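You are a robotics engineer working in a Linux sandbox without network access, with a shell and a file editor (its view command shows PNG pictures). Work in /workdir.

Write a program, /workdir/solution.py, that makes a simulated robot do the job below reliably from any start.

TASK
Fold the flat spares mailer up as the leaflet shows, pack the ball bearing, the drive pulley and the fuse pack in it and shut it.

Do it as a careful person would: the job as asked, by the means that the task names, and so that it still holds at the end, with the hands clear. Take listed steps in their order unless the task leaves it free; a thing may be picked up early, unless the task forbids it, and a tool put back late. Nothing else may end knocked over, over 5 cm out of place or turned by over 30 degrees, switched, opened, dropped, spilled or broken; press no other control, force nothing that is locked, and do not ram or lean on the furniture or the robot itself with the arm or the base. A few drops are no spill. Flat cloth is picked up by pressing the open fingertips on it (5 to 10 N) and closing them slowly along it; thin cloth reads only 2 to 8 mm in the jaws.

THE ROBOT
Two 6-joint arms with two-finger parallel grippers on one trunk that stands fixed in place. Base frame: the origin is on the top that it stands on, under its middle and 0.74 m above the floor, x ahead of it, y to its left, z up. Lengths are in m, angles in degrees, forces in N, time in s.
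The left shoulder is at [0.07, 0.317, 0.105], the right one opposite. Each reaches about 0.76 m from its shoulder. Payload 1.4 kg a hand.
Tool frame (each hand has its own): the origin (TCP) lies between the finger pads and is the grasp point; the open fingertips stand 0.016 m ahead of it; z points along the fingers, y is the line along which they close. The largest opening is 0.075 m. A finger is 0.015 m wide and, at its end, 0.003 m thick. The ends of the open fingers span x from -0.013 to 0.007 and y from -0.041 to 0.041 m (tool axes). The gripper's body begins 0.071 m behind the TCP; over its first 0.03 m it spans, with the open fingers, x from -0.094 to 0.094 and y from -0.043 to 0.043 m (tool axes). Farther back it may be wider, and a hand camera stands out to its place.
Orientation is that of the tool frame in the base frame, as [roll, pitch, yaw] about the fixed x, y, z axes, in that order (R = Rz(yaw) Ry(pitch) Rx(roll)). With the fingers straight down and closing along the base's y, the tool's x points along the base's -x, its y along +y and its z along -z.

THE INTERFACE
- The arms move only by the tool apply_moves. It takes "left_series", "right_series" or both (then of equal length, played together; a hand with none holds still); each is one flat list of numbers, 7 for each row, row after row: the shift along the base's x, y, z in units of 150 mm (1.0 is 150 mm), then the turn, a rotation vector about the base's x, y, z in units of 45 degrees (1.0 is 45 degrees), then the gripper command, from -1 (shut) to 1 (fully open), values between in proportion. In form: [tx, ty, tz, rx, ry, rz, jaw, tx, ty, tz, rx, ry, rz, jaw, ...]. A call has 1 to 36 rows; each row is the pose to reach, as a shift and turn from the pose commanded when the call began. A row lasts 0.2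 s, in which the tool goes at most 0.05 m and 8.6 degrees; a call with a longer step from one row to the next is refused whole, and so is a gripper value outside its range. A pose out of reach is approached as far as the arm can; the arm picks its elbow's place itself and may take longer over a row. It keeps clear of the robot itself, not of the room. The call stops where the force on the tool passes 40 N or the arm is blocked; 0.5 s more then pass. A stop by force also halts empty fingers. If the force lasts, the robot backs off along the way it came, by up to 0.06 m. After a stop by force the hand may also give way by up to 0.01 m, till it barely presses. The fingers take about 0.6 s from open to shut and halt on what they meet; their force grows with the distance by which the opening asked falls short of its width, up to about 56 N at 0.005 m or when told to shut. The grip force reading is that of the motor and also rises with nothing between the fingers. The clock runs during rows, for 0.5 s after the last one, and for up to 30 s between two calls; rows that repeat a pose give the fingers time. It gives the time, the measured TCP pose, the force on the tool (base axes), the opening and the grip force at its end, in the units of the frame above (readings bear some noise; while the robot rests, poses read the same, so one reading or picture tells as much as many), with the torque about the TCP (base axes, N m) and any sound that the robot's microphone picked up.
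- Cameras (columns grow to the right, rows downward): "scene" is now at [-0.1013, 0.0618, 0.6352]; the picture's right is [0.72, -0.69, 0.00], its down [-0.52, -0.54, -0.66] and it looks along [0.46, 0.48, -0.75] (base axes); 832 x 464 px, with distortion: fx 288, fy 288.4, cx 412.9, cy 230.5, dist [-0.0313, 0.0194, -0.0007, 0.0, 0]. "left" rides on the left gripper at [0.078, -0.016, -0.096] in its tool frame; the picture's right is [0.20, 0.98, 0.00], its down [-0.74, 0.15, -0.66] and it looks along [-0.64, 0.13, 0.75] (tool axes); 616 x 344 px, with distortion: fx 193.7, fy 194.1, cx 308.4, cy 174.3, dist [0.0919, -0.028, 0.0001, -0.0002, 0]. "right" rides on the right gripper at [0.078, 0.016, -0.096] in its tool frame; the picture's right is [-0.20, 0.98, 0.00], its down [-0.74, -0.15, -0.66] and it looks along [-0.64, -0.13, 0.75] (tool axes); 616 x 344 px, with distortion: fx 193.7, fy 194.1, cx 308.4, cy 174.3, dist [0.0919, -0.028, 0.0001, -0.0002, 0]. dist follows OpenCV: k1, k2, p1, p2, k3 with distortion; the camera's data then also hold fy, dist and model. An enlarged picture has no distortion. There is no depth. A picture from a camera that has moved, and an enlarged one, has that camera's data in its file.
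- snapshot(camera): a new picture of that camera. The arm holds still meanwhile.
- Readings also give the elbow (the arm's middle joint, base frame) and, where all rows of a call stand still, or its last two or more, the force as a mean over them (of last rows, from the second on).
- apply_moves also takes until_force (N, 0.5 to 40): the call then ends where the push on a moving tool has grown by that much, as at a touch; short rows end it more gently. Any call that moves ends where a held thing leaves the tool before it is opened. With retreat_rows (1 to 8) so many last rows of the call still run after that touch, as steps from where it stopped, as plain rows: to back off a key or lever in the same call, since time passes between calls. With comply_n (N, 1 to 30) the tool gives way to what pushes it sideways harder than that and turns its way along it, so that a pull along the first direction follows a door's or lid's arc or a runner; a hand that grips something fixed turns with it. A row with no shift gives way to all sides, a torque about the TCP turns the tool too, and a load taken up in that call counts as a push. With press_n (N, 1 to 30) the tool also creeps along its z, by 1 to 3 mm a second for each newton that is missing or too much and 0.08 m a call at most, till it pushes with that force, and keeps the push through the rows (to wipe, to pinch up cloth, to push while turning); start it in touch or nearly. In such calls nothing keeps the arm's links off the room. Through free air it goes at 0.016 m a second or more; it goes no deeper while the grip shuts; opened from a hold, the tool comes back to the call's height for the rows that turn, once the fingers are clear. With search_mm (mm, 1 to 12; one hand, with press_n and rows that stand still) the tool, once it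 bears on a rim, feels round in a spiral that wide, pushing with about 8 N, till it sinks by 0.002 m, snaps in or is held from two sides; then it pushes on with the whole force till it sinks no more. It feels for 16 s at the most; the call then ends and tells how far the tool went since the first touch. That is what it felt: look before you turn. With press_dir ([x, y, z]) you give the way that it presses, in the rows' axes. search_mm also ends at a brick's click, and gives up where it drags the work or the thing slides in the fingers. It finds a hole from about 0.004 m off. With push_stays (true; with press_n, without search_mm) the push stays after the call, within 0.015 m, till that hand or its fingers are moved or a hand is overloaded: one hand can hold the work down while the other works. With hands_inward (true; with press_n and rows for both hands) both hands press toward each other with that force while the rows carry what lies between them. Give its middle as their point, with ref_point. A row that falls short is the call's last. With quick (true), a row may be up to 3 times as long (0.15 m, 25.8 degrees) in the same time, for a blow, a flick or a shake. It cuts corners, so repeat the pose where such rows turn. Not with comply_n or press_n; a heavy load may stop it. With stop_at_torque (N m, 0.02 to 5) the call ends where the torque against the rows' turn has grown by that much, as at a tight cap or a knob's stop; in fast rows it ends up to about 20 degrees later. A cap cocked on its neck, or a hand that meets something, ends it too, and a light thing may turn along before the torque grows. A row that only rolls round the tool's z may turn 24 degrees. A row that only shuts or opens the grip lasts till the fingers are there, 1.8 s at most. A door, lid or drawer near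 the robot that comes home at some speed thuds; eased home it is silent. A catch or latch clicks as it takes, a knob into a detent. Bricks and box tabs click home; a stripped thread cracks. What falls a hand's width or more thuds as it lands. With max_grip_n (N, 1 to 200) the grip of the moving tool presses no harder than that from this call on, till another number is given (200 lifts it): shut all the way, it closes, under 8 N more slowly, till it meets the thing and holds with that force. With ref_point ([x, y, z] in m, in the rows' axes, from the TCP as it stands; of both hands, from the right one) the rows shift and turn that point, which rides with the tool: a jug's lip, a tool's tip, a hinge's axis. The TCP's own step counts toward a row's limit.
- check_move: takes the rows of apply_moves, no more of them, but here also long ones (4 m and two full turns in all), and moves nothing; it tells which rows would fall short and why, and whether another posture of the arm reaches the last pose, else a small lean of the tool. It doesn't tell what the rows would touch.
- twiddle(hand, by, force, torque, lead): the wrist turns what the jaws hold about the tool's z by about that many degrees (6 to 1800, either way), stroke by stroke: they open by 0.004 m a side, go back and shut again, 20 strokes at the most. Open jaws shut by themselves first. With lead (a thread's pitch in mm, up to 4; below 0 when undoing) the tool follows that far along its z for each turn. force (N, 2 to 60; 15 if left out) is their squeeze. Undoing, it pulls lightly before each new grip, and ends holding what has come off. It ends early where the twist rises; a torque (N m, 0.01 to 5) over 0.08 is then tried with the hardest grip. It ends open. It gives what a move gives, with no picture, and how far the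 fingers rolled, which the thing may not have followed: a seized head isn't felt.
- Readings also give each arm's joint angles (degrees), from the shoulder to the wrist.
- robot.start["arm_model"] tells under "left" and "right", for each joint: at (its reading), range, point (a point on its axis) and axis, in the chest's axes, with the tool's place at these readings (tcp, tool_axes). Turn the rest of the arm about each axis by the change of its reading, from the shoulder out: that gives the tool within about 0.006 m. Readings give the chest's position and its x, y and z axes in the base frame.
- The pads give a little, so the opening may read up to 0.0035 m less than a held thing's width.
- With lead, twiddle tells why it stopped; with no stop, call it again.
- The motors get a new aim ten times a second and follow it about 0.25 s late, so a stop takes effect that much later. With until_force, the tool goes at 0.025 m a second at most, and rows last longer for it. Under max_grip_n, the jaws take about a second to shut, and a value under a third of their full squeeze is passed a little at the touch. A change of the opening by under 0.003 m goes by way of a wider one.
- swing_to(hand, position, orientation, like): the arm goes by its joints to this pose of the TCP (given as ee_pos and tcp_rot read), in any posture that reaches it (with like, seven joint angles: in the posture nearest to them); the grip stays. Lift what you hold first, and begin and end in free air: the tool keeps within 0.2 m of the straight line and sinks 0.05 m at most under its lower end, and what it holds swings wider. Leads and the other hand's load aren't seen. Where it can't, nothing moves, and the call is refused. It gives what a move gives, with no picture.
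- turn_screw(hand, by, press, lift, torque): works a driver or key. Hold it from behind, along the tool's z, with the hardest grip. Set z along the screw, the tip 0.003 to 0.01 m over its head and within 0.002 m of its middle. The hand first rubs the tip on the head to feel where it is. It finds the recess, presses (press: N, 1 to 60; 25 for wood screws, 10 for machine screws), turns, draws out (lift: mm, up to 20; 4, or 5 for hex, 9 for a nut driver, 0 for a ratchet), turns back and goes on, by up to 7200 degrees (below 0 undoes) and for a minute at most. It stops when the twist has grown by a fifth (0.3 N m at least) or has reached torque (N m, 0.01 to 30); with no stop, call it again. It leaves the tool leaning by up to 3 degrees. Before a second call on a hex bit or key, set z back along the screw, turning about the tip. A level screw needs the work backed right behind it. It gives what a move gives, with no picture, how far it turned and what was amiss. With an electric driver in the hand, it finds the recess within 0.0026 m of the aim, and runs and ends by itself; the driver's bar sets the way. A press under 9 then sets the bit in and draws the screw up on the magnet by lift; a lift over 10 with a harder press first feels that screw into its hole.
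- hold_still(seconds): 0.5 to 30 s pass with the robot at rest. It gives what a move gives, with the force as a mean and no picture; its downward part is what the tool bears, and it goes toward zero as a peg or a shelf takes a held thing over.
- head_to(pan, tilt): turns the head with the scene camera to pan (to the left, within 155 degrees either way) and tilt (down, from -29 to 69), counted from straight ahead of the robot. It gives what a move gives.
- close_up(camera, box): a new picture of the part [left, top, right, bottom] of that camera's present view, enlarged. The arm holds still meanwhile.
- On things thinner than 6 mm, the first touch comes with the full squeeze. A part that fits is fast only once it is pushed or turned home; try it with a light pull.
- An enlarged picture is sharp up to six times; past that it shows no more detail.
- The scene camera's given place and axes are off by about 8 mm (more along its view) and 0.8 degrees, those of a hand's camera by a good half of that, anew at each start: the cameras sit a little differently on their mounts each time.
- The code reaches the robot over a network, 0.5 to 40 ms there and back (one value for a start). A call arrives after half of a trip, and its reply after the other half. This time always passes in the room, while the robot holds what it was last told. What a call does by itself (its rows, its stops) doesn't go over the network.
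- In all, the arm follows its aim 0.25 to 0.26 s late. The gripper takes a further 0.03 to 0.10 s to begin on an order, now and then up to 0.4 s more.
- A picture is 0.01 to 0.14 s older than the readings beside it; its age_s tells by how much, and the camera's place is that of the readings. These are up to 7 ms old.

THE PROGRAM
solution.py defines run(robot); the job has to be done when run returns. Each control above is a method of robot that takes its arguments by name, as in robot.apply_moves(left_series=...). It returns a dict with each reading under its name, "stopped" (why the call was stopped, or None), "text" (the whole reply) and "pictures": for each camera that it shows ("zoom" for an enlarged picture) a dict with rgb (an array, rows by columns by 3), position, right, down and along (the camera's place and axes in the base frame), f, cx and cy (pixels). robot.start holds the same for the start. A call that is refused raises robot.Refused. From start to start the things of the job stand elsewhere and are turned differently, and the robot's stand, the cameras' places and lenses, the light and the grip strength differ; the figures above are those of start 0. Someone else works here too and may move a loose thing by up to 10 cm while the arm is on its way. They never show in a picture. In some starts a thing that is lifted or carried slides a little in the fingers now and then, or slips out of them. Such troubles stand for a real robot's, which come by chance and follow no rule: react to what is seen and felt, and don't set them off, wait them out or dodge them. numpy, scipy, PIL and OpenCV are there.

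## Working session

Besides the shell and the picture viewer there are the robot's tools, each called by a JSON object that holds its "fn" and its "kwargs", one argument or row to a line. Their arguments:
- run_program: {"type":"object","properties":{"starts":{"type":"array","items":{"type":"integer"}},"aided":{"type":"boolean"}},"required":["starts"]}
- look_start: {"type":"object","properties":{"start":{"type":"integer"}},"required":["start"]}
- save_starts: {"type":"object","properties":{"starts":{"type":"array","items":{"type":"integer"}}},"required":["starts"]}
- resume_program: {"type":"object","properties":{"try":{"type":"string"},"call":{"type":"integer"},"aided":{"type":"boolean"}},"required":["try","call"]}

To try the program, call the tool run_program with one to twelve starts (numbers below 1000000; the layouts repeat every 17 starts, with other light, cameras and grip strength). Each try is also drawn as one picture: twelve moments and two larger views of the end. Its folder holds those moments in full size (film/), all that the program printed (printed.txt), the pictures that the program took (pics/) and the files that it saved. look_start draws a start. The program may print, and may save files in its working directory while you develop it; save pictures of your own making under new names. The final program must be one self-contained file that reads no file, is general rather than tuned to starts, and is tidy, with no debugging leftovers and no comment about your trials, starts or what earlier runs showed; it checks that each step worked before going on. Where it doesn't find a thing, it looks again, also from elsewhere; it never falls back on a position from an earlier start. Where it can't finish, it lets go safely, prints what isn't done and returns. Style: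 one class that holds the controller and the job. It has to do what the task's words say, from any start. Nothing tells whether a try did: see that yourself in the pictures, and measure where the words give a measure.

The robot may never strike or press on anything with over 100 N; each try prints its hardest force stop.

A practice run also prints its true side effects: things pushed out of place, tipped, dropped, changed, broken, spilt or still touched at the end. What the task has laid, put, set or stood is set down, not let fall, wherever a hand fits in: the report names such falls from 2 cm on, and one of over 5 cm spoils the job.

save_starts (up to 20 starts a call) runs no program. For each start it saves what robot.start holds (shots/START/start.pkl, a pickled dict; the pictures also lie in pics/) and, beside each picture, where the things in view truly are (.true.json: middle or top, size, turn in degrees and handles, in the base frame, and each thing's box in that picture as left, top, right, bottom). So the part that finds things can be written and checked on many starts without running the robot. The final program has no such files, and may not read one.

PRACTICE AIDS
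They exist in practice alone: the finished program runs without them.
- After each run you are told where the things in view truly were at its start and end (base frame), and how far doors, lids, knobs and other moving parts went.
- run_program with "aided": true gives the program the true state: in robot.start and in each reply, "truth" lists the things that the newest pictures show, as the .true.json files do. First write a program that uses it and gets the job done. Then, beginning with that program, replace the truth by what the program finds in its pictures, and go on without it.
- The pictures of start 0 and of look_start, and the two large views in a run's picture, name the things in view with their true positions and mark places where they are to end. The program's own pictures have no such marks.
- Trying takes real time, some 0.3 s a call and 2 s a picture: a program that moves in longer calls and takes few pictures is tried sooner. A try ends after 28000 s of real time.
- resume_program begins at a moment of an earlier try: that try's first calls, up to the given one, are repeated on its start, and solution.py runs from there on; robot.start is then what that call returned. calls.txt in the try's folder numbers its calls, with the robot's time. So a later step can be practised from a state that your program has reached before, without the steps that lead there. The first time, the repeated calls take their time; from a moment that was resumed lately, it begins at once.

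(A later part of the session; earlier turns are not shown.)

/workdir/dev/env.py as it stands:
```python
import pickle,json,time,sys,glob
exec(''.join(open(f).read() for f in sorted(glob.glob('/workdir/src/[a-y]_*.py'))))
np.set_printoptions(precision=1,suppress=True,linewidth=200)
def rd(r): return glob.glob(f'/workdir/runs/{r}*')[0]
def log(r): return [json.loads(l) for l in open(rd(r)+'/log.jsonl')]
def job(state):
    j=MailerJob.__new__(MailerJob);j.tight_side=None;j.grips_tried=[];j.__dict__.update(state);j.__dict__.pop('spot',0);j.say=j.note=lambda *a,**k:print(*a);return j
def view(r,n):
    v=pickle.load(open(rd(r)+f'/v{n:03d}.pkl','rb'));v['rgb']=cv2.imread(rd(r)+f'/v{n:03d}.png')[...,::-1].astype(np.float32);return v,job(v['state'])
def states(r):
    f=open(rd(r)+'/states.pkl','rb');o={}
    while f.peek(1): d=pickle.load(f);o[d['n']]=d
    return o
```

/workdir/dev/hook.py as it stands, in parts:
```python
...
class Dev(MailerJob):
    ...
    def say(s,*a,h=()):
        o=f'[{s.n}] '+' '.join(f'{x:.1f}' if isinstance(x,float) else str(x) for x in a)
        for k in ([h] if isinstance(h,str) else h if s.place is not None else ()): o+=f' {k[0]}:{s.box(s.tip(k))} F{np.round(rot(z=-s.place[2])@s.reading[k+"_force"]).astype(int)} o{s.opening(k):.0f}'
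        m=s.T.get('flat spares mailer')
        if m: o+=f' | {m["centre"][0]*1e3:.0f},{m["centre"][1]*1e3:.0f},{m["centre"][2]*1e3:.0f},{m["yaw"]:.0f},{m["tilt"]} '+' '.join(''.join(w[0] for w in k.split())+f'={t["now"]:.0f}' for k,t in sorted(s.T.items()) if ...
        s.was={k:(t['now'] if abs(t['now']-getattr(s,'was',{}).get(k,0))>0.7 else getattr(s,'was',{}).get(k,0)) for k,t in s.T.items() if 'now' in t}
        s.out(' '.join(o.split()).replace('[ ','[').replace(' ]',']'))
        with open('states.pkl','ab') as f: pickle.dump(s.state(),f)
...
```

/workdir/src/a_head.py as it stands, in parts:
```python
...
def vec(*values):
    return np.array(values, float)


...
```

{"fn": "run_program", "kwargs": {
  "starts": [12,29,46,63,57,61],
  "aided": true
}}

```text
start 12: the program ran to its end; ended at 292 s after 200 calls; force stops 0; side effects: none; picture: runs/087_start12/film.png
truly, at the start (base frame, m): flat spares mailer middle [0.16, 0.082, 0.002], turned -65.0 degrees; ball bearing middle [0.043, -0.106, 0.009], turned -71.0 degrees; flat spares mailer inside top [0.162, 0.083, 0.003], turned -65.0 degrees; drive pulley middle [0.002, 0.481, 0.009], turned -38.0 degrees; fuse pack middle [0.145, -0.188, 0.009], turned -38.0 degrees; flat spares mailer lid flap middle [0.399, 0.196, 0.002], turned to 0.0 degrees (shut 90.0, open 0.0); leaflet middle [0.454, -0.246, 0.133], turned -88.0 degrees; flat spares mailer left lid wing middle [0.281, 0.256, 0.002], turned to 0.0 degrees (shut 90.0, open 0.0); flat spares mailer lid middle [0.324, 0.16, 0.002], turned to -0.0 degrees (shut 90.0, open 0.0); flat spares mailer left back ear middle [0.194, 0.226, 0.002], turned to 0.0 degrees (shut 90.0, open 0.0); flat spares mailer right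 lid wing middle [0.371, 0.066, 0.002], turned to 0.0 degrees (shut 90.0, open 0.0); flat spares mailer back wall middle [0.244, 0.122, 0.002], turned to -0.0 degrees (shut 90.0, open 0.0); parts carton middle [0.487, 0.53, 0.032], turned -90.0 degrees; parts bin middle [0.475, 0.53, 0.038], turned -92.0 degrees; flat spares mailer right side middle [0.21, -0.022, 0.002], turned to 0.0 degrees (shut 90.0, open 0.0); flat spares mailer right back ear middle [0.293, 0.018, 0.002], turned to 0.0 degrees (shut 90.0, open 0.0)
truly, at the end (base frame, m): flat spares mailer middle [0.237, 0.122, 0.002], turned -88.0 degrees; ball bearing middle [-0.039, -0.117, 0.009], turned -65.0 degrees; flat spares mailer inside top [0.238, 0.122, 0.003], turned -88.0 degrees; drive pulley middle [0.002, 0.481, 0.009], turned -38.0 degrees; fuse pack middle [0.145, -0.188, 0.009], turned -38.0 degrees; flat spares mailer left side middle [0.232, 0.237, 0.002], turned to -0.0 degrees (shut 90.0, open 0.0); flat spares mailer left back ear middle [0.324, 0.241, 0.002], turned to 0.1 degrees (shut 90.0, open 0.0); flat spares mailer left front ear middle [0.137, 0.233, 0.002], turned to 0.3 degrees (shut 90.0, open 0.0); leaflet middle [0.454, -0.246, 0.133], turned -88.0 degrees; flat spares mailer left lid wing middle [0.416, 0.234, 0.002], turned to 0.0 degrees (shut 90.0, open 0.0); flat spares mailer back wall middle [0.33, 0.126, 0.002], turned to 0.0 degrees (shut 90.0, open 0.0); flat spares mailer front wall middle [0.144, 0.118, 0.002], turned to 0.0 degrees (shut 90.0, open 0.0); flat spares mailer wall top middle [0.116, 0.117, 0.002], turned to 0.0 degrees (shut 90.0, open 0.0); flat spares mailer lid middle [0.418, 0.129, 0.002], turned to -0.0 degrees (shut 90.0, open 0.0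); flat spares mailer inner wall middle [0.089, 0.115, 0.002], turned to 0.0 degrees (shut 90.0, open 0.0); flat spares mailer right side middle [0.242, 0.006, 0.002], turned to 0.1 degrees (shut 90.0, open 0.0)
truly, parts that move: flat spares mailer lid flap turns from 90 (shut) to 0 (open) degrees: 0 at the start, 0 to 0 on the way, 0 at the end; flat spares mailer left lid wing turns from 90 (shut) to 0 (open) degrees: 0 at the start, 0 to 0 on the way, 0 at the end; flat spares mailer lid turns from 90 (shut) to 0 (open) degrees: -0 at the start, -0 to -0 on the way, -0 at the end; flat spares mailer left back ear turns from 90 (shut) to 0 (open) degrees: 0 at the start, 0 to 0.1 on the way, 0.1 at the end; flat spares mailer right lid wing turns from 90 (shut) to 0 (open) degrees: 0 at the start, 0 to 0 on the way, 0 at the end; flat spares mailer back wall turns from 90 (shut) to 0 (open) degrees: -0 at the start, -0 to 0.1 on the way, 0 at the end; flat spares mailer right side turns from 90 (shut) to 0 (open) degrees: 0 at the start, 0 to 0.1 on the way, 0.1 at the end; flat spares mailer right back ear turns from 90 (shut) to 0 (open) degrees: 0 at the start, 0 to 0.2 on the way, 0.1 at the end
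A step was cut short: the ball bearing has moved
A step was cut short: a hand fell short of its path
A step was cut short: a hand fell short of its path
A step was cut short: a hand fell short of its path
A step was cut short: a hand fell short of its path
A step was cut short: a hand fell short of its path
A step was cut short: a hand fell short of its path
A step was cut short: a hand fell short of its path
A step was cut short: a hand fell short of its path
Stopped: a hand fell short of its path. Not done: laying out the blank, the sides, the ears, the front wall, the back wall and the flap, the wings, packing the parts, shutting the lid.

start 29: the program ran to its end; ended at 652 s after 356 calls; force stops 0; side effects: none; picture: runs/087_start29/film.png
truly, at the start (base frame, m): flat spares mailer middle [0.16, 0.082, 0.002], turned -65.0 degrees; ball bearing middle [0.043, -0.106, 0.009], turned -71.0 degrees; flat spares mailer inside top [0.162, 0.083, 0.003], turned -65.0 degrees; drive pulley middle [0.002, 0.481, 0.009], turned -38.0 degrees; fuse pack middle [0.145, -0.188, 0.009], turned -38.0 degrees; flat spares mailer lid flap middle [0.399, 0.196, 0.002], turned to 0.0 degrees (shut 90.0, open 0.0); leaflet middle [0.454, -0.246, 0.133], turned -88.0 degrees; flat spares mailer left lid wing middle [0.281, 0.256, 0.002], turned to 0.0 degrees (shut 90.0, open 0.0); flat spares mailer lid middle [0.324, 0.16, 0.002], turned to -0.0 degrees (shut 90.0, open 0.0); flat spares mailer left back ear middle [0.194, 0.226, 0.002], turned to 0.0 degrees (shut 90.0, open 0.0); flat spares mailer right lid wing middle [0.371, 0.066, 0.002], turned to 0.0 degrees (shut 90.0, open 0.0); flat spares mailer back wall middle [0.244, 0.122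, 0.002], turned to -0.0 degrees (shut 90.0, open 0.0); parts carton middle [0.487, 0.53, 0.032], turned -90.0 degrees; parts bin middle [0.475, 0.53, 0.038], turned -92.0 degrees; flat spares mailer right side middle [0.21, -0.022, 0.002], turned to 0.0 degrees (shut 90.0, open 0.0); flat spares mailer right back ear middle [0.293, 0.018, 0.002], turned to 0.0 degrees (shut 90.0, open 0.0)
truly, at the end (base frame, m): flat spares mailer middle [0.242, 0.128, 0.002], turned -93.0 degrees; ball bearing middle [0.17, 0.442, 0.009], turned -30.0 degrees; flat spares mailer inside top [0.244, 0.128, 0.003], turned -93.0 degrees; drive pulley middle [0.002, 0.481, 0.009], turned -38.0 degrees; fuse pack middle [0.145, -0.188, 0.009], turned -38.0 degrees; flat spares mailer left side middle [0.247, 0.224, 0.025], turned to 77.9 degrees (shut 90.0, open 0.0); flat spares mailer left back ear middle [0.338, 0.23, 0.023], turned to -23.6 degrees (shut 90.0, open 0.0); flat spares mailer left front ear middle [0.155, 0.239, 0.023], turned to -21.8 degrees (shut 90.0, open 0.0); leaflet middle [0.458, -0.245, 0.133], turned -89.0 degrees; flat spares mailer left lid wing middle [0.431, 0.224, 0.002], turned to 0.1 degrees (shut 90.0, open 0.0); flat spares mailer back wall middle [0.335, 0.123, 0.002], turned to 0.1 degrees (shut 90.0, open 0.0); flat spares mailer front wall middle [0.149, 0.132, 0.002], turned to 0.1 degrees (shut 90.0, open 0.0); flat spares mailer wall top middle [0.122, 0.133, 0.002], turned to -0.0 degrees (shut 90.0, open 0.0); flat spares mailer inner wall middle [0.095, 0.135, 0.002], turned to -0.0 degrees (shut 90.0, open 0.0); flat spares mailer lid middle [0.423, 0.119, 0.002], turned to -0.1 degrees (shut 90.0, open 0.0); flat spares mailer right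 side middle [0.237, 0.016, 0.015], turned to 33.6 degrees (shut 90.0, open 0.0)
truly, parts that move: flat spares mailer lid flap turns from 90 (shut) to 0 (open) degrees: 0 at the start, 0 to 0 on the way, 0 at the end; flat spares mailer left lid wing turns from 90 (shut) to 0 (open) degrees: 0 at the start, 0 to 0.1 on the way, 0.1 at the end; flat spares mailer lid turns from 90 (shut) to 0 (open) degrees: -0 at the start, -0.1 to 0.1 on the way, -0.1 at the end; flat spares mailer left back ear turns from 90 (shut) to 0 (open) degrees: 0 at the start, -59.4 to 0.3 on the way, -23.6 at the end; flat spares mailer right lid wing turns from 90 (shut) to 0 (open) degrees: 0 at the start, 0 to 0.1 on the way, 0.1 at the end; flat spares mailer back wall turns from 90 (shut) to 0 (open) degrees: -0 at the start, -0.2 to 0.1 on the way, 0.1 at the end; flat spares mailer right side turns from 90 (shut) to 0 (open) degrees: 0 at the start, -0.1 to 53.5 on the way, 33.6 at the end; flat spares mailer right back ear turns from 90 (shut) to 0 (open) degrees: 0 at the start, 0 to 0.3 on the way, 0.3 at the end
A step was cut short: a hand fell short of its path
A step was cut short: a hand fell short of its path
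A step was cut short: a hand fell short of its path
A step was cut short: the finger did not get under the right side
again 262 ['right side']
again 293 ['right side']
again 324 ['right side']
Stopped: the right side does not stay folded. Not done: the sides, the ears, the front wall, the back wall and the flap, the wings, packing the parts, shutting the lid.

start 46: the program ran to its end; ended at 545 s after 357 calls; force stops 0; side effects: none; picture: runs/087_start46/film.png
truly, at the start (base frame, m): flat spares mailer middle [0.16, 0.082, 0.002], turned -65.0 degrees; ball bearing middle [0.043, -0.106, 0.009], turned -71.0 degrees; flat spares mailer inside top [0.162, 0.083, 0.003], turned -65.0 degrees; drive pulley middle [0.002, 0.481, 0.009], turned -38.0 degrees; fuse pack middle [0.145, -0.188, 0.009], turned -38.0 degrees; flat spares mailer lid flap middle [0.399, 0.196, 0.002], turned to 0.0 degrees (shut 90.0, open 0.0); leaflet middle [0.454, -0.246, 0.133], turned -88.0 degrees; flat spares mailer left lid wing middle [0.281, 0.256, 0.002], turned to 0.0 degrees (shut 90.0, open 0.0); flat spares mailer lid middle [0.324, 0.16, 0.002], turned to -0.0 degrees (shut 90.0, open 0.0); flat spares mailer left back ear middle [0.194, 0.226, 0.002], turned to 0.0 degrees (shut 90.0, open 0.0); flat spares mailer right lid wing middle [0.371, 0.066, 0.002], turned to 0.0 degrees (shut 90.0, open 0.0); flat spares mailer back wall middle [0.244, 0.122, 0.002], turned to -0.0 degrees (shut 90.0, open 0.0); parts carton middle [0.487, 0.53, 0.032], turned -90.0 degrees; parts bin middle [0.475, 0.53, 0.038], turned -92.0 degrees; flat spares mailer right side middle [0.21, -0.022, 0.002], turned to 0.0 degrees (shut 90.0, open 0.0);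 flat spares mailer right back ear middle [0.293, 0.018, 0.002], turned to 0.0 degrees (shut 90.0, open 0.0)
truly, at the end (base frame, m): flat spares mailer middle [0.16, 0.082, 0.002], turned -65.0 degrees; ball bearing middle [0.234, -0.403, 0.009], turned 9.0 degrees; flat spares mailer inside top [0.162, 0.083, 0.003], turned -65.0 degrees; drive pulley middle [0.002, 0.481, 0.009], turned -38.0 degrees; fuse pack middle [0.145, -0.188, 0.009], turned -38.0 degrees; flat spares mailer left lid wing middle [0.281, 0.256, 0.002], turned to 0.0 degrees (shut 90.0, open 0.0); flat spares mailer left back ear middle [0.194, 0.226, 0.002], turned to -0.0 degrees (shut 90.0, open 0.0); flat spares mailer lid middle [0.324, 0.16, 0.002], turned to 0.0 degrees (shut 90.0, open 0.0); leaflet middle [0.454, -0.246, 0.133], turned -88.0 degrees; flat spares mailer back wall middle [0.244, 0.122, 0.002], turned to -0.0 degrees (shut 90.0, open 0.0); flat spares mailer left side middle [0.11, 0.186, 0.002], turned to 0.0 degrees (shut 90.0, open 0.0); flat spares mailer lid flap middle [0.399, 0.195, 0.002], turned to -0.0 degrees (shut 90.0, open 0.0); flat spares mailer right front ear middle [0.124, -0.063, 0.002], turned to 0.0 degrees (shut 90.0, open 0.0); flat spares mailer right lid wing middle [0.371, 0.066, 0.002], turned to 0.0 degrees (shut 90.0, open 0.0); flat spares mailer left front ear middle [0.025, 0.145, 0.002], turned to 0.0 degrees (shut 90.0, open 0.0); flat spares mailer right side middle [0.21, -0.023, 0.002], turned to -0.0 degrees (shut 90.0, open 0.0)
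truly, parts that move: flat spares mailer lid flap turns from 90 (shut) to 0 (open) degrees: 0 at the start, 0 to 0 on the way, -0 at the end; flat spares mailer left lid wing turns from 90 (shut) to 0 (open) degrees: 0 at the start, 0 to 0 on the way, 0 at the end; flat spares mailer lid turns from 90 (shut) to 0 (open) degrees: -0 at the start, -0 to -0 on the way, 0 at the end; flat spares mailer left back ear turns from 90 (shut) to 0 (open) degrees: 0 at the start, 0 to 0 on the way, -0 at the end; flat spares mailer right lid wing turns from 90 (shut) to 0 (open) degrees: 0 at the start, 0 to 0 on the way, 0 at the end; flat spares mailer back wall turns from 90 (shut) to 0 (open) degrees: -0 at the start, -0 to -0 on the way, -0 at the end; flat spares mailer right side turns from 90 (shut) to 0 (open) degrees: 0 at the start, 0 to 0 on the way, -0 at the end; flat spares mailer right back ear turns from 90 (shut) to 0 (open) degrees: 0 at the start, 0 to 0 on the way, 0 at the end
A step was cut short: a hand fell short of its path
A step was cut short: a hand fell short of its path
A step was cut short: a hand fell short of its path
A step was cut short: a hand fell short of its path
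A step was cut short: a hand fell short of its path
A step was cut short: a hand fell short of its path
A step was cut short: a hand fell short of its path
A step was cut short: a hand fell short of its path
A step was cut short: a hand fell short of its path
A step was cut short: a hand fell short of its path
A step was cut short: a hand fell short of its path
A step was cut short: a hand fell short of its path
A step was cut short: a hand fell short of its path
A step was cut short: a hand fell short of its path
A step was cut short: a hand fell short of its path
A step was cut short: a hand fell short of its path
A step was cut short: a hand fell short of its path
A step was cut short: a hand fell short of its path
A step was cut short: a hand fell short of its path
A step was cut short: a hand fell short of its path
Stopped: the blank would not come to the work spot. Not done: laying out the blank, the sides, the ears, the front wall, the back wall and the flap, the wings, packing the parts, shutting the lid.

start 63: the program ran to its end; ended at 1403 s after 622 calls; force stops 0; side effects: none; picture: runs/087_start63/film.png
truly, at the start (base frame, m): flat spares mailer middle [0.16, 0.082, 0.002], turned -65.0 degrees; ball bearing middle [0.043, -0.106, 0.009], turned -71.0 degrees; flat spares mailer inside top [0.162, 0.083, 0.003], turned -65.0 degrees; drive pulley middle [0.002, 0.481, 0.009], turned -38.0 degrees; fuse pack middle [0.145, -0.188, 0.009], turned -38.0 degrees; flat spares mailer lid flap middle [0.399, 0.196, 0.002], turned to 0.0 degrees (shut 90.0, open 0.0); leaflet middle [0.454, -0.246, 0.133], turned -88.0 degrees; flat spares mailer left lid wing middle [0.281, 0.256, 0.002], turned to 0.0 degrees (shut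 90.0, open 0.0); flat spares mailer lid middle [0.324, 0.16, 0.002], turned to -0.0 degrees (shut 90.0, open 0.0); flat spares mailer left back ear middle [0.194, 0.226, 0.002], turned to 0.0 degrees (shut 90.0, open 0.0); flat spares mailer right lid wing middle [0.371, 0.066, 0.002], turned to 0.0 degrees (shut 90.0, open 0.0); flat spares mailer back wall middle [0.244, 0.122, 0.002], turned to -0.0 degrees (shut 90.0, open 0.0); parts carton middle [0.487, 0.53, 0.032], turned -90.0 degrees; parts bin middle [0.475, 0.53, 0.038], turned -92.0 degrees; flat spares mailer right side middle [0.21, -0.022, 0.002], turned to 0.0 degrees (shut 90.0, open 0.0); flat spares mailer right back ear middle [0.293, 0.018, 0.002], turned to 0.0 degrees (shut 90.0, open 0.0)
truly, at the end (base frame, m): flat spares mailer middle [0.214, 0.036, 0.002], turned -81.0 degrees; ball bearing middle [0.189, 0.071, 0.012], turned 97.0 degrees; flat spares mailer inside top [0.215, 0.036, 0.003], turned -81.0 degrees; drive pulley middle [0.205, -0.002, 0.012], turned 150.0 degrees; fuse pack middle [0.245, 0.041, 0.012], turned 99.0 degrees; flat spares mailer left lid wing middle [0.313, 0.141, 0.104], turned to 88.0 degrees (shut 90.0, open 0.0); flat spares mailer left side middle [0.199, 0.127, 0.026], turned to 89.3 degrees (shut 90.0, open 0.0); flat spares mailer left back ear middle [0.267, 0.11, 0.026], turned to 92.5 degrees (shut 90.0, open 0.0); leaflet middle [0.467, -0.243, 0.133], turned -91.0 degrees; flat spares mailer lid middle [0.342, 0.057, 0.094], turned to 20.0 degrees (shut 90.0, open 0.0); flat spares mailer lid flap middle [0.353, 0.058, 0.165], turned to 74.2 degrees (shut 90.0, open 0.0); flat spares mailer right side middle [0.228, -0.053, 0.026], turned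 to 91.6 degrees (shut 90.0, open 0.0); flat spares mailer back wall middle [0.299, 0.05, 0.019], turned to 45.3 degrees (shut 90.0, open 0.0); flat spares mailer right lid wing middle [0.341, -0.033, 0.104], turned to 87.4 degrees (shut 90.0, open 0.0); flat spares mailer wall top middle [0.148, 0.026, 0.05], turned to 85.6 degrees (shut 90.0, open 0.0); flat spares mailer right back ear middle [0.287, -0.017, 0.025], turned to 92.4 degrees (shut 90.0, open 0.0)
truly, parts that move: flat spares mailer lid flap turns from 90 (shut) to 0 (open) degrees: 0 at the start, -2.5 to 125.6 on the way, 74.2 at the end; flat spares mailer left lid wing turns from 90 (shut) to 0 (open) degrees: 0 at the start, 0 to 148.4 on the way, 88 at the end; flat spares mailer lid turns from 90 (shut) to 0 (open) degrees: -0 at the start, -1.4 to 40.8 on the way, 20 at the end; flat spares mailer left back ear turns from 90 (shut) to 0 (open) degrees: 0 at the start, -61.2 to 157.1 on the way, 92.5 at the end; flat spares mailer right lid wing turns from 90 (shut) to 0 (open) degrees: 0 at the start, 0 to 149.2 on the way, 87.4 at the end; flat spares mailer back wall turns from 90 (shut) to 0 (open) degrees: -0 at the start, -0.9 to 85.2 on the way, 45.3 at the end; flat spares mailer right side turns from 90 (shut) to 0 (open) degrees: 0 at the start, 0 to 158.7 on the way, 91.6 at the end; flat spares mailer right back ear turns from 90 (shut) to 0 (open) degrees: 0 at the start, -71.8 to 157 on the way, 92.4 at the end
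A step was cut short: a hand fell short of its path
A step was cut short: a hand fell short of its path
A step was cut short: a hand fell short of its path
again 313 ['left front ear']
A step was cut short: a hand fell short of its path
again 575 shut
again 590 shut
again 605 shut
Stopped: the lid does not stay shut. Not done: shutting the lid.

start 57: the program ran to its end; ended at 1395 s after 618 calls; force stops 0; side effects: none; picture: runs/087_start57/film.png
truly, at the start (base frame, m): flat spares mailer middle [0.229, -0.296, 0.002], turned 169.0 degrees; ball bearing middle [0.02, -0.149, 0.009], turned 140.0 degrees; flat spares mailer inside top [0.228, -0.298, 0.003], turned 169.0 degrees; drive pulley middle [0.343, -0.527, 0.009], turned 26.0 degrees; fuse pack middle [0.253, -0.021, 0.009], turned -166.0 degrees; flat spares mailer left side middle [0.342, -0.318, 0.002], turned to 0.0 degrees (shut 90.0, open 0.0); flat spares mailer left front ear middle [0.36, -0.225, 0.002], turned to -0.0 degrees (shut 90.0, open 0.0); flat spares mailer left back ear middle [0.324, -0.409, 0.002], turned to 0.0 degrees (shut 90.0, open 0.0); flat spares mailer front wall middle [0.247, -0.204, 0.002], turned to -0.0 degrees (shut 90.0, open 0.0); flat spares mailer wall top middle [0.252, -0.178, 0.002], turned to -0.0 degrees (shut 90.0, open 0.0); flat spares mailer inner wall middle [0.257, -0.151, 0.002], turned to 0.0 degrees (shut 90.0, open 0.0); flat spares mailer back wall middle [0.211, -0.388, 0.002], turned to -0.0 degrees (shut 90.0, open 0.0); flat spares mailer left lid wing middle [0.297, -0.497, 0.002], turned to 0.0 degrees (shut 90.0, open 0.0); flat spares mailer lid middle [0.194, -0.474, 0.002], turned to -0.0 degrees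 (shut 90.0, open 0.0); flat spares mailer right side middle [0.115, -0.274, 0.002], turned to 0.0 degrees (shut 90.0, open 0.0); flat spares mailer right front ear middle [0.134, -0.181, 0.002], turned to -0.0 degrees (shut 90.0, open 0.0)
truly, at the end (base frame, m): flat spares mailer middle [0.289, 0.011, 0.002], turned -91.0 degrees; ball bearing middle [0.02, -0.149, 0.009], turned 140.0 degrees; flat spares mailer inside top [0.291, 0.011, 0.003], turned -91.0 degrees; drive pulley middle [0.117, -0.625, 0.009], turned 85.0 degrees; fuse pack middle [0.018, -0.533, 0.009], turned 159.0 degrees; flat spares mailer left side middle [0.291, 0.103, 0.026], turned to 89.1 degrees (shut 90.0, open 0.0); flat spares mailer right side middle [0.286, -0.081, 0.026], turned to 89.1 degrees (shut 90.0, open 0.0); flat spares mailer left front ear middle [0.225, 0.075, 0.026], turned to 89.6 degrees (shut 90.0, open 0.0); flat spares mailer left back ear middle [0.37, 0.077, 0.026], turned to 60.1 degrees (shut 90.0, open 0.0); flat spares mailer right front ear middle [0.221, -0.05, 0.026], turned to 89.6 degrees (shut 90.0, open 0.0); flat spares mailer right back ear middle [0.352, -0.056, 0.026], turned to 91.7 degrees (shut 90.0, open 0.0); flat spares mailer left lid wing middle [0.471, 0.111, 0.025], turned to 0.1 degrees (shut 90.0, open 0.0); flat spares mailer wall top middle [0.223, 0.013, 0.05], turned to 88.0 degrees (shut 90.0, open 0.0); flat spares mailer right lid wing middle [0.466, -0.099, 0.025], turned to 0.1 degrees (shut 90.0, open 0.0); flat spares mailer inner wall middle [0.227, 0.012, 0.026], turned to 91.2 degrees (shut 90.0, open 0.0); flat spares mailer front wall middle [0.219, 0.013, 0.026], turned to 89.4 degrees (shut 90.0, open 0.0)
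truly, parts that move: flat spares mailer left side turns from 90 (shut) to 0 (open) degrees: 0 at the start, 0 to 146.2 on the way, 89.1 at the end; flat spares mailer left front ear turns from 90 (shut) to 0 (open) degrees: -0 at the start, -27.9 to 159.9 on the way, 89.6 at the end; flat spares mailer left back ear turns from 90 (shut) to 0 (open) degrees: 0 at the start, -27.9 to 154.5 on the way, 60.1 at the end; flat spares mailer front wall turns from 90 (shut) to 0 (open) degrees: -0 at the start, -4.1 to 90.6 on the way, 89.4 at the end; flat spares mailer wall top turns from 90 (shut) to 0 (open) degrees: -0 at the start, -3.4 to 90.5 on the way, 88 at the end; flat spares mailer inner wall turns from 90 (shut) to 0 (open) degrees: 0 at the start, -0.5 to 136.1 on the way, 91.2 at the end; flat spares mailer back wall turns from 90 (shut) to 0 (open) degrees: -0 at the start, -1.9 to 6.5 on the way, 0.1 at the end; flat spares mailer left lid wing turns from 90 (shut) to 0 (open) degrees: 0 at the start, -0.2 to 0.2 on the way, 0.1 at the end
A step was cut short: a hand fell short of its path
A step was cut short: a hand fell short of its path
A step was cut short: the inner wall has jammed between the fingers
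again 426 latch
again 452 latch
again 478 latch
again 532 ['back', 'flap']
again 560 ['back', 'flap']
again 588 ['back', 'flap']
Stopped: the back or the flap does not stay folded. Not done: the back wall and the flap, the wings, packing the parts, shutting the lid.

start 61: the program ran to its end; ended at 1147 s after 537 calls; force stops 0; side effects: none; picture: runs/087_start61/film.png
truly, at the start (base frame, m): flat spares mailer middle [0.318, 0.157, 0.002], turned 172.0 degrees; ball bearing middle [0.511, 0.312, 0.009], turned -86.0 degrees; flat spares mailer inside top [0.317, 0.155, 0.003], turned 172.0 degrees; drive pulley middle [0.076, -0.081, 0.009], turned -47.0 degrees; fuse pack middle [0.422, 0.434, 0.009], turned -170.0 degrees; flat spares mailer inner wall middle [0.339, 0.303, 0.002], turned to 0.0 degrees (shut 90.0, open 0.0); flat spares mailer wall top middle [0.335, 0.277, 0.002], turned to -0.0 degrees (shut 90.0, open 0.0); flat spares mailer left front ear middle [0.446, 0.234, 0.002], turned to -0.0 degrees (shut 90.0, open 0.0); flat spares mailer front wall middle [0.331, 0.249, 0.002], turned to -0.0 degrees (shut 90.0, open 0.0); flat spares mailer left side middle [0.432, 0.14, 0.002], turned to 0.0 degrees (shut 90.0, open 0.0); flat spares mailer right front ear middle [0.217, 0.268, 0.002], turned to -0.0 degrees (shut 90.0, open 0.0); flat spares mailer lid flap middle [0.279, -0.105, 0.002], turned to 0.0 degrees (shut 90.0, open 0.0); flat spares mailer right side middle [0.203, 0.174, 0.002], turned to 0.0 degrees (shut 90.0, open 0.0); flat spares mailer left back ear middle [0.418, 0.049, 0.002], turned to 0.0 degrees (shut 90.0, open 0.0); flat spares mailer back wall middle [0.304, 0.065, 0.002],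 turned to -0.0 degrees (shut 90.0, open 0.0); flat spares mailer left lid wing middle [0.395, -0.04, 0.002], turned to 0.0 degrees (shut 90.0, open 0.0)
truly, at the end (base frame, m): flat spares mailer middle [0.28, 0.012, 0.002], turned -91.0 degrees; ball bearing middle [0.26, 0.051, 0.012], turned -88.0 degrees; flat spares mailer inside top [0.282, 0.012, 0.003], turned -91.0 degrees; drive pulley middle [0.263, -0.026, 0.012], turned -148.0 degrees; fuse pack middle [0.312, 0.014, 0.012], turned 88.0 degrees; flat spares mailer left side middle [0.282, 0.104, 0.026], turned to 89.7 degrees (shut 90.0, open 0.0); flat spares mailer left lid wing middle [0.287, 0.099, 0.029], turned to 89.8 degrees (shut 90.0, open 0.0); flat spares mailer right side middle [0.278, -0.079, 0.026], turned to 89.7 degrees (shut 90.0, open 0.0); flat spares mailer right lid wing middle [0.283, -0.075, 0.029], turned to 90.0 degrees (shut 90.0, open 0.0); flat spares mailer left back ear middle [0.347, 0.076, 0.026], turned to 89.4 degrees (shut 90.0, open 0.0); flat spares mailer right front ear middle [0.213, -0.049, 0.026], turned to 89.6 degrees (shut 90.0, open 0.0); flat spares mailer right back ear middle [0.345, -0.054, 0.026], turned to 89.4 degrees (shut 90.0, open 0.0); flat spares mailer wall top middle [0.214, 0.014, 0.05], turned to 83.8 degrees (shut 90.0, open 0.0); flat spares mailer lid middle [0.287, 0.012, 0.047], turned to 94.7 degrees (shut 90.0, open 0.0); leaflet middle [0.312, 0.608, 0.133], turned 51.0 degrees; flat spares mailer inner wall middle [0.218, 0.014, 0.027], turned to 95.3 degrees (shut 90.0, open 0.0)
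truly, parts that move: flat spares mailer inner wall turns from 90 (shut) to 0 (open) degrees: 0 at the start, 0 to 135.9 on the way, 95.3 at the end; flat spares mailer wall top turns from 90 (shut) to 0 (open) degrees: -0 at the start, -0 to 85.6 on the way, 83.8 at the end; flat spares mailer left front ear turns from 90 (shut) to 0 (open) degrees: -0 at the start, -33.8 to 158.2 on the way, 89.6 at the end; flat spares mailer front wall turns from 90 (shut) to 0 (open) degrees: -0 at the start, -0.1 to 90.7 on the way, 89.4 at the end; flat spares mailer left side turns from 90 (shut) to 0 (open) degrees: 0 at the start, 0 to 148 on the way, 89.7 at the end; flat spares mailer right front ear turns from 90 (shut) to 0 (open) degrees: -0 at the start, -68.2 to 157 on the way, 89.6 at the end; flat spares mailer lid flap turns from 90 (shut) to 0 (open) degrees: 0 at the start, -3 to 126.6 on the way, 85 at the end; flat spares mailer right side turns from 90 (shut) to 0 (open) degrees: 0 at the start, 0 to 157.7 on the way, 89.7 at the end
The mailer is folded, packed and shut.
```

```bash
cd /workdir; cat > dev/short.py <<'E'
exec(open('/workdir/dev/env.py').read())
for d in sorted(glob.glob(f'/workdir/runs/{sys.argv[1]}*')):
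    r=d.split('/')[-1];L={l['n']:l for l in log(r)};t=open(d+'/say.txt').read();k=0
    for m in re.finditer(r'>>(\d+) (\w+) hand out of reach.*?row \d+: (.*?); short by ([\d.]+) m and ([\d.]+).*?(?:TROUBLE|FAILED) (\S+)',t,re.S):
        l=L[int(m[1])]['r'];h=m[2];k+=1
        if k<6: print(r[9:],m[1],m[6],h,m[3][-22:],m[4],m[5],(1e3*vec(*l[h+'_ee_pos'])).round(),vec(*l[h+'_tcp_rot']).round(),round(1e3*l[h+'_opening']))
E
python3 dev/short.py 087
```

```text
12 56 drag_along left  meet the robot's body 0.005 0.0 [166. 195.  36.] [-168.    8.  161.] 0
12 70 drag_along left  meet the robot's body 0.006 0.0 [170. 194.  36.] [-167.    8.  159.] 0
12 84 drag_along left  meet the robot's body 0.005 0.0 [169. 194.  36.] [-168.    8.  159.] 0
12 98 drag_along left  meet the robot's body 0.006 0.0 [166. 195.  35.] [-168.    8.  159.] 0
12 112 drag_along left  meet the robot's body 0.006 0.0 [170. 192.  32.] [-168.    8.  159.] 0
29 84 drag_along left  meet the robot's body 0.011 0.0 [179. 191.  41.] [-167.    9.  158.] 0
29 98 drag_along left  meet the robot's body 0.007 0.0 [178. 190.  28.] [-167.    9.  158.] 0
29 112 drag_along left  meet the robot's body 0.005 1.0 [177. 187.  20.] [-167.    8.  158.] 0
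46 81 drag_along left  meet the robot's body 0.006 0.0 [170. 195.  35.] [-167.    8.  161.] 0
46 95 drag_along left  meet the robot's body 0.014 0.0 [170. 195.  44.] [-167.    8.  157.] 0
46 109 drag_along left  meet the robot's body 0.013 0.0 [170. 195.  43.] [-167.    9.  157.] 0
46 123 drag_along left  meet the robot's body 0.014 0.0 [170. 195.  44.] [-167.    9.  158.] 0
46 137 drag_along left  meet the robot's body 0.012 0.0 [169. 195.  42.] [-167.    8.  158.] 0
57 126 drag_along right  meet the robot's body 0.013 0.0 [ 209. -327.   20.] [ 168.   10. -163.] 0
57 140 drag_along right  meet the robot's body 0.012 0.0 [ 220. -317.   21.] [ 167.   11. -162.] 0
63 83 drag_along left  meet the robot's body 0.007 1.0 [165. 186.  20.] [-167.    8.  161.] 0
63 97 drag_along left  meet the robot's body 0.005 1.0 [168. 180.  20.] [-167.    9.  158.] 0
63 304 <lambda> left  meet the robot's body 0.006 0.0 [120. 154.  54.] [173.   2.  10.] 67
63 499 put_in right  meet the robot's body 0.009 0.0 [ 142. -189.   28.] [-177.   -1.  141.] 74
```

```bash
cd /workdir; sed -n '/dragged/,/OK 1/p' runs/087_start57/say.txt | grep -E "sight right|tip|drag" | cut -c1-62 | tr '\n' ' ' | tr -s ' '; echo; sed -n '/OK 3/,/AGAIN/p' runs/087_start57/say.txt | cut -c1-400; echo; sed -n '/OK 1/,/AGAIN/p' runs/087_start29/say.txt | cut -c1-150 | tail -22
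```

```text
[231] dragged | 293,11,2,-92,0 (238) tips left [array([-9.9, -2.1]), array([-1.9, -0.8])] (238) tipcost 2.3 (245) tips right [array([-5.8, -1.1]), array([ 0.3, -1.9])] (245) tipcost 1.5 (246) sight right [ 13. -15.5 -12.4 -0.6 0.3 0.5] 166 [ 5.2 (249) sight right [ 1.4 4. -1.6 0.3 -0.4 -0.8] 126 [ 1.5 4. (252) sight right [ 0.9 0.2 0.1 0.1 -0. 0.3] 131 [ 1. 0.1 -0 (255) sight right [ 361.9 -229.1 259.4 24. -76.6 -72.7] 85 [ (258) sight right [ 2. -4.8 -3.8 0.4 0.2 0. ] 111 [ 2.1 -3.6 (261) sight right [ 2.3 0.2 -0.8 0.2 0. -0.1] 183 [ 2.3 0.1 (264) sight right [-2.9 -1. 1.4 0.1 0.6 0.5] 186 [-3. -0.9 1 (267) sight right [-2.4 1.1 1.9 -0.3 0.9 -0.1] 153 [-2.4 1. [271] drag [-20.7 -4.1 0.] 1.2 | 293,11,2,-92,0 (274) sight right [ 2.3 7.7 4.3 0.5 -0.4 -0.2] 127 [ 2.3 7.8 [283] drag [0.6 2.9 0.] 0.7 | 273,5,2,-91,0 
[395] OK 3 fold_ears | 270,6,2,-92,0 bw=-1 lfe=95 rs=84
[397] lifted l:[-87.4 -5.4 58.8] F[-3 -6 -2] o2 r:[108.6 -147.9 13.2] F[2 2 4] o73 | 275,2,23,-93,9 ls=82
[399] down l:[-92.2 -6.8 74.] F[-1 0 -4] o25 r:[67.4 -145.7 1.4] F[2 1 4] o73 | 273,14,9,-95,3 fw=1 ls=87 wt=1
[401] pinched r:[62.6 -84.5 72.7] F[-1 2 3] o3 | 274,13,1,-94,0 bw=0 fw=84 wt=2
[403] over r:[61. -101.2 47.] F[1 -5 1] o2 | 274,13,1,-94,0 fw=36 iw=89 wt=10
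[404] free r:[56.1 -97.2 104.4] F[2 -4 -2] o25 | 274,13,1,-94,0 fw=44 iw=50 wt=1
obs407 [261.8 13.3 -93.5] err[ 0.2 0.3 -0.1] 158 1.00 ls=87-1 rs=84-1 front=44+0 inner=50+6
[416] 48,-94.1,79.4 F5,-5,-3 65/1/51/95/84 ;410 48,-68.9,75.4 F4,-4,-2 81/4/64/95/84 ;411 52,-60.2,63.7 F-1,-3,4 88/7/78/95/84 ;412 54,-60.8,47.1 F-1,-0,6 90/9/98/95/84 ;413 63,-62.6,26.5 F-0,1,4 89/10/125/89/86 ;414 70,-60.1,19.7 F-0,1,15 89/2/130/90/86 ;415 72,-59.4,17.7 F4,-1,21 90/-2/134/90/86 ;416 | 273,13,1,-94,0 fw=90 iw=134 lfe=90 rfe=90 rs=86 wt=-2
[419] 73,-58.5,17.5 F-1,7,15 90/-3/135/90/86 ;417 73,-58.6,18.0 F2,9,14 90/-2/134/90/86 ;418 73,-58.8,18.0 F2,9,13 90/-2/134/90/86 ;419 | 273,13,2,-94,0
[419] squeezed r:[72.6 -60.5 18.] F[2 9 13] o36 | 273,13,2,-94,0
[419] TROUBLE roll_front the inner wall has jammed between the fingers | 273,13,2,-94,0
obs426 [234. 19.3 -96.1] err[-42.1 6.4 -0. ] -18 0.62 front=51+38 top=1+83 inner=78+16
obs426 [276.8 14.6 -96.3] err[ 0.7 1.6 -0.2] 122 0.98 ls=82+0 rs=86-3 front=51-3 top=1+21 inner=78+2
[426] AGAIN latch | 289,13,2,-96,0 fw=51 iw=78 lbe=59 lfe=89 ls=82 wt=1

[203] OK 1 lay_out | 246,115,2,-91,0
[210] in l:[-141.4 -0.3 0.8] F[-19 -5 2] o75 r:[79.3 -2.9 4.2] F[12 0 25] o0 | 246,115,2,-91,0
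[211] pried l:[-137. -1.1 24.2] F[-19 -6 1] o75 | 246,115,2,-91,0 ls=28
[212] held l:[-136.1 -1.2 25.4] F[-18 -4 2] o75 | 246,115,2,-91,0 ls=30
[223] in l:[-77.4 -1.8 3.8] F[-9 1 26] o0 r:[143.6 -3.5 1.] F[22 -4 1] o75 | 246,115,2,-91,0 ls=12
[224] unstick r:[143.7 -3.4 0.9] F[21 -5 -1] o75 | 246,115,2,-91,0
[225] unstick r:[143.7 -3.4 0.6] F[19 -2 -1] o75 | 246,115,2,-91,0
[226] unstick r:[143.8 -3.4 0.5] F[19 -4 -3] o75 | 246,115,2,-91,0
[227] pried r:[33.2 17.5 34.5] F[8 -4 -2] o75 | 245,113,2,-91,0
[228] held r:[34.5 16.5 33.8] F[8 -4 -2] o75 | 245,111,2,-91,0
obs233 [228.5 114.3 -90.9] err[-1.2 -0.3 0.1] 187 1.00 ls=12+9 rs=0+8
[234] rests | 245,111,2,-91,0
[239] under l:[-129.1 0.7 0.8] F[-11 2 1] o0 | 245,111,2,-91,0 ls=16
[244] -67,1.3,24.4 F-11,2,9 140/-8 ;241 -65,0.9,22.6 F-13,-1,16 144/-19 ;242 -64,1.2,20.5 F-13,-1,14 148/-31 ;243 -64,1.2,20.0 F-10,-1,12 149/-37 ;244
[245] over l:[-62.4 2.5 17.6] F[-7 -1 8] o0 | 245,110,2,-91,0 lbe=-59 lfe=-59 ls=155
obs249 [229.6 114.2 -90.9] err[-0.1 -0.2 0.2] 178 1.00 ls=92-1 lfe=-31-2 lbe=-31+4
[250] rests | 245,110,2,-91,0 lbe=-31 lfe=-31 ls=92
[255] under r:[139.4 0.4 2.3] F[21 -6 10] o0 | 245,111,2,-91,0
[255] TROUBLE step the finger did not get under the right side | 245,111,2,-91,0
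obs262 [231.5 131.5 -91.8] err[-0.2 0.1 0.2] 179 1.00 rs=0+3 rfe=0+1 rbe=0+3
[262] AGAIN ['right side'] | 247,128,2,-92,0 ls=89
```

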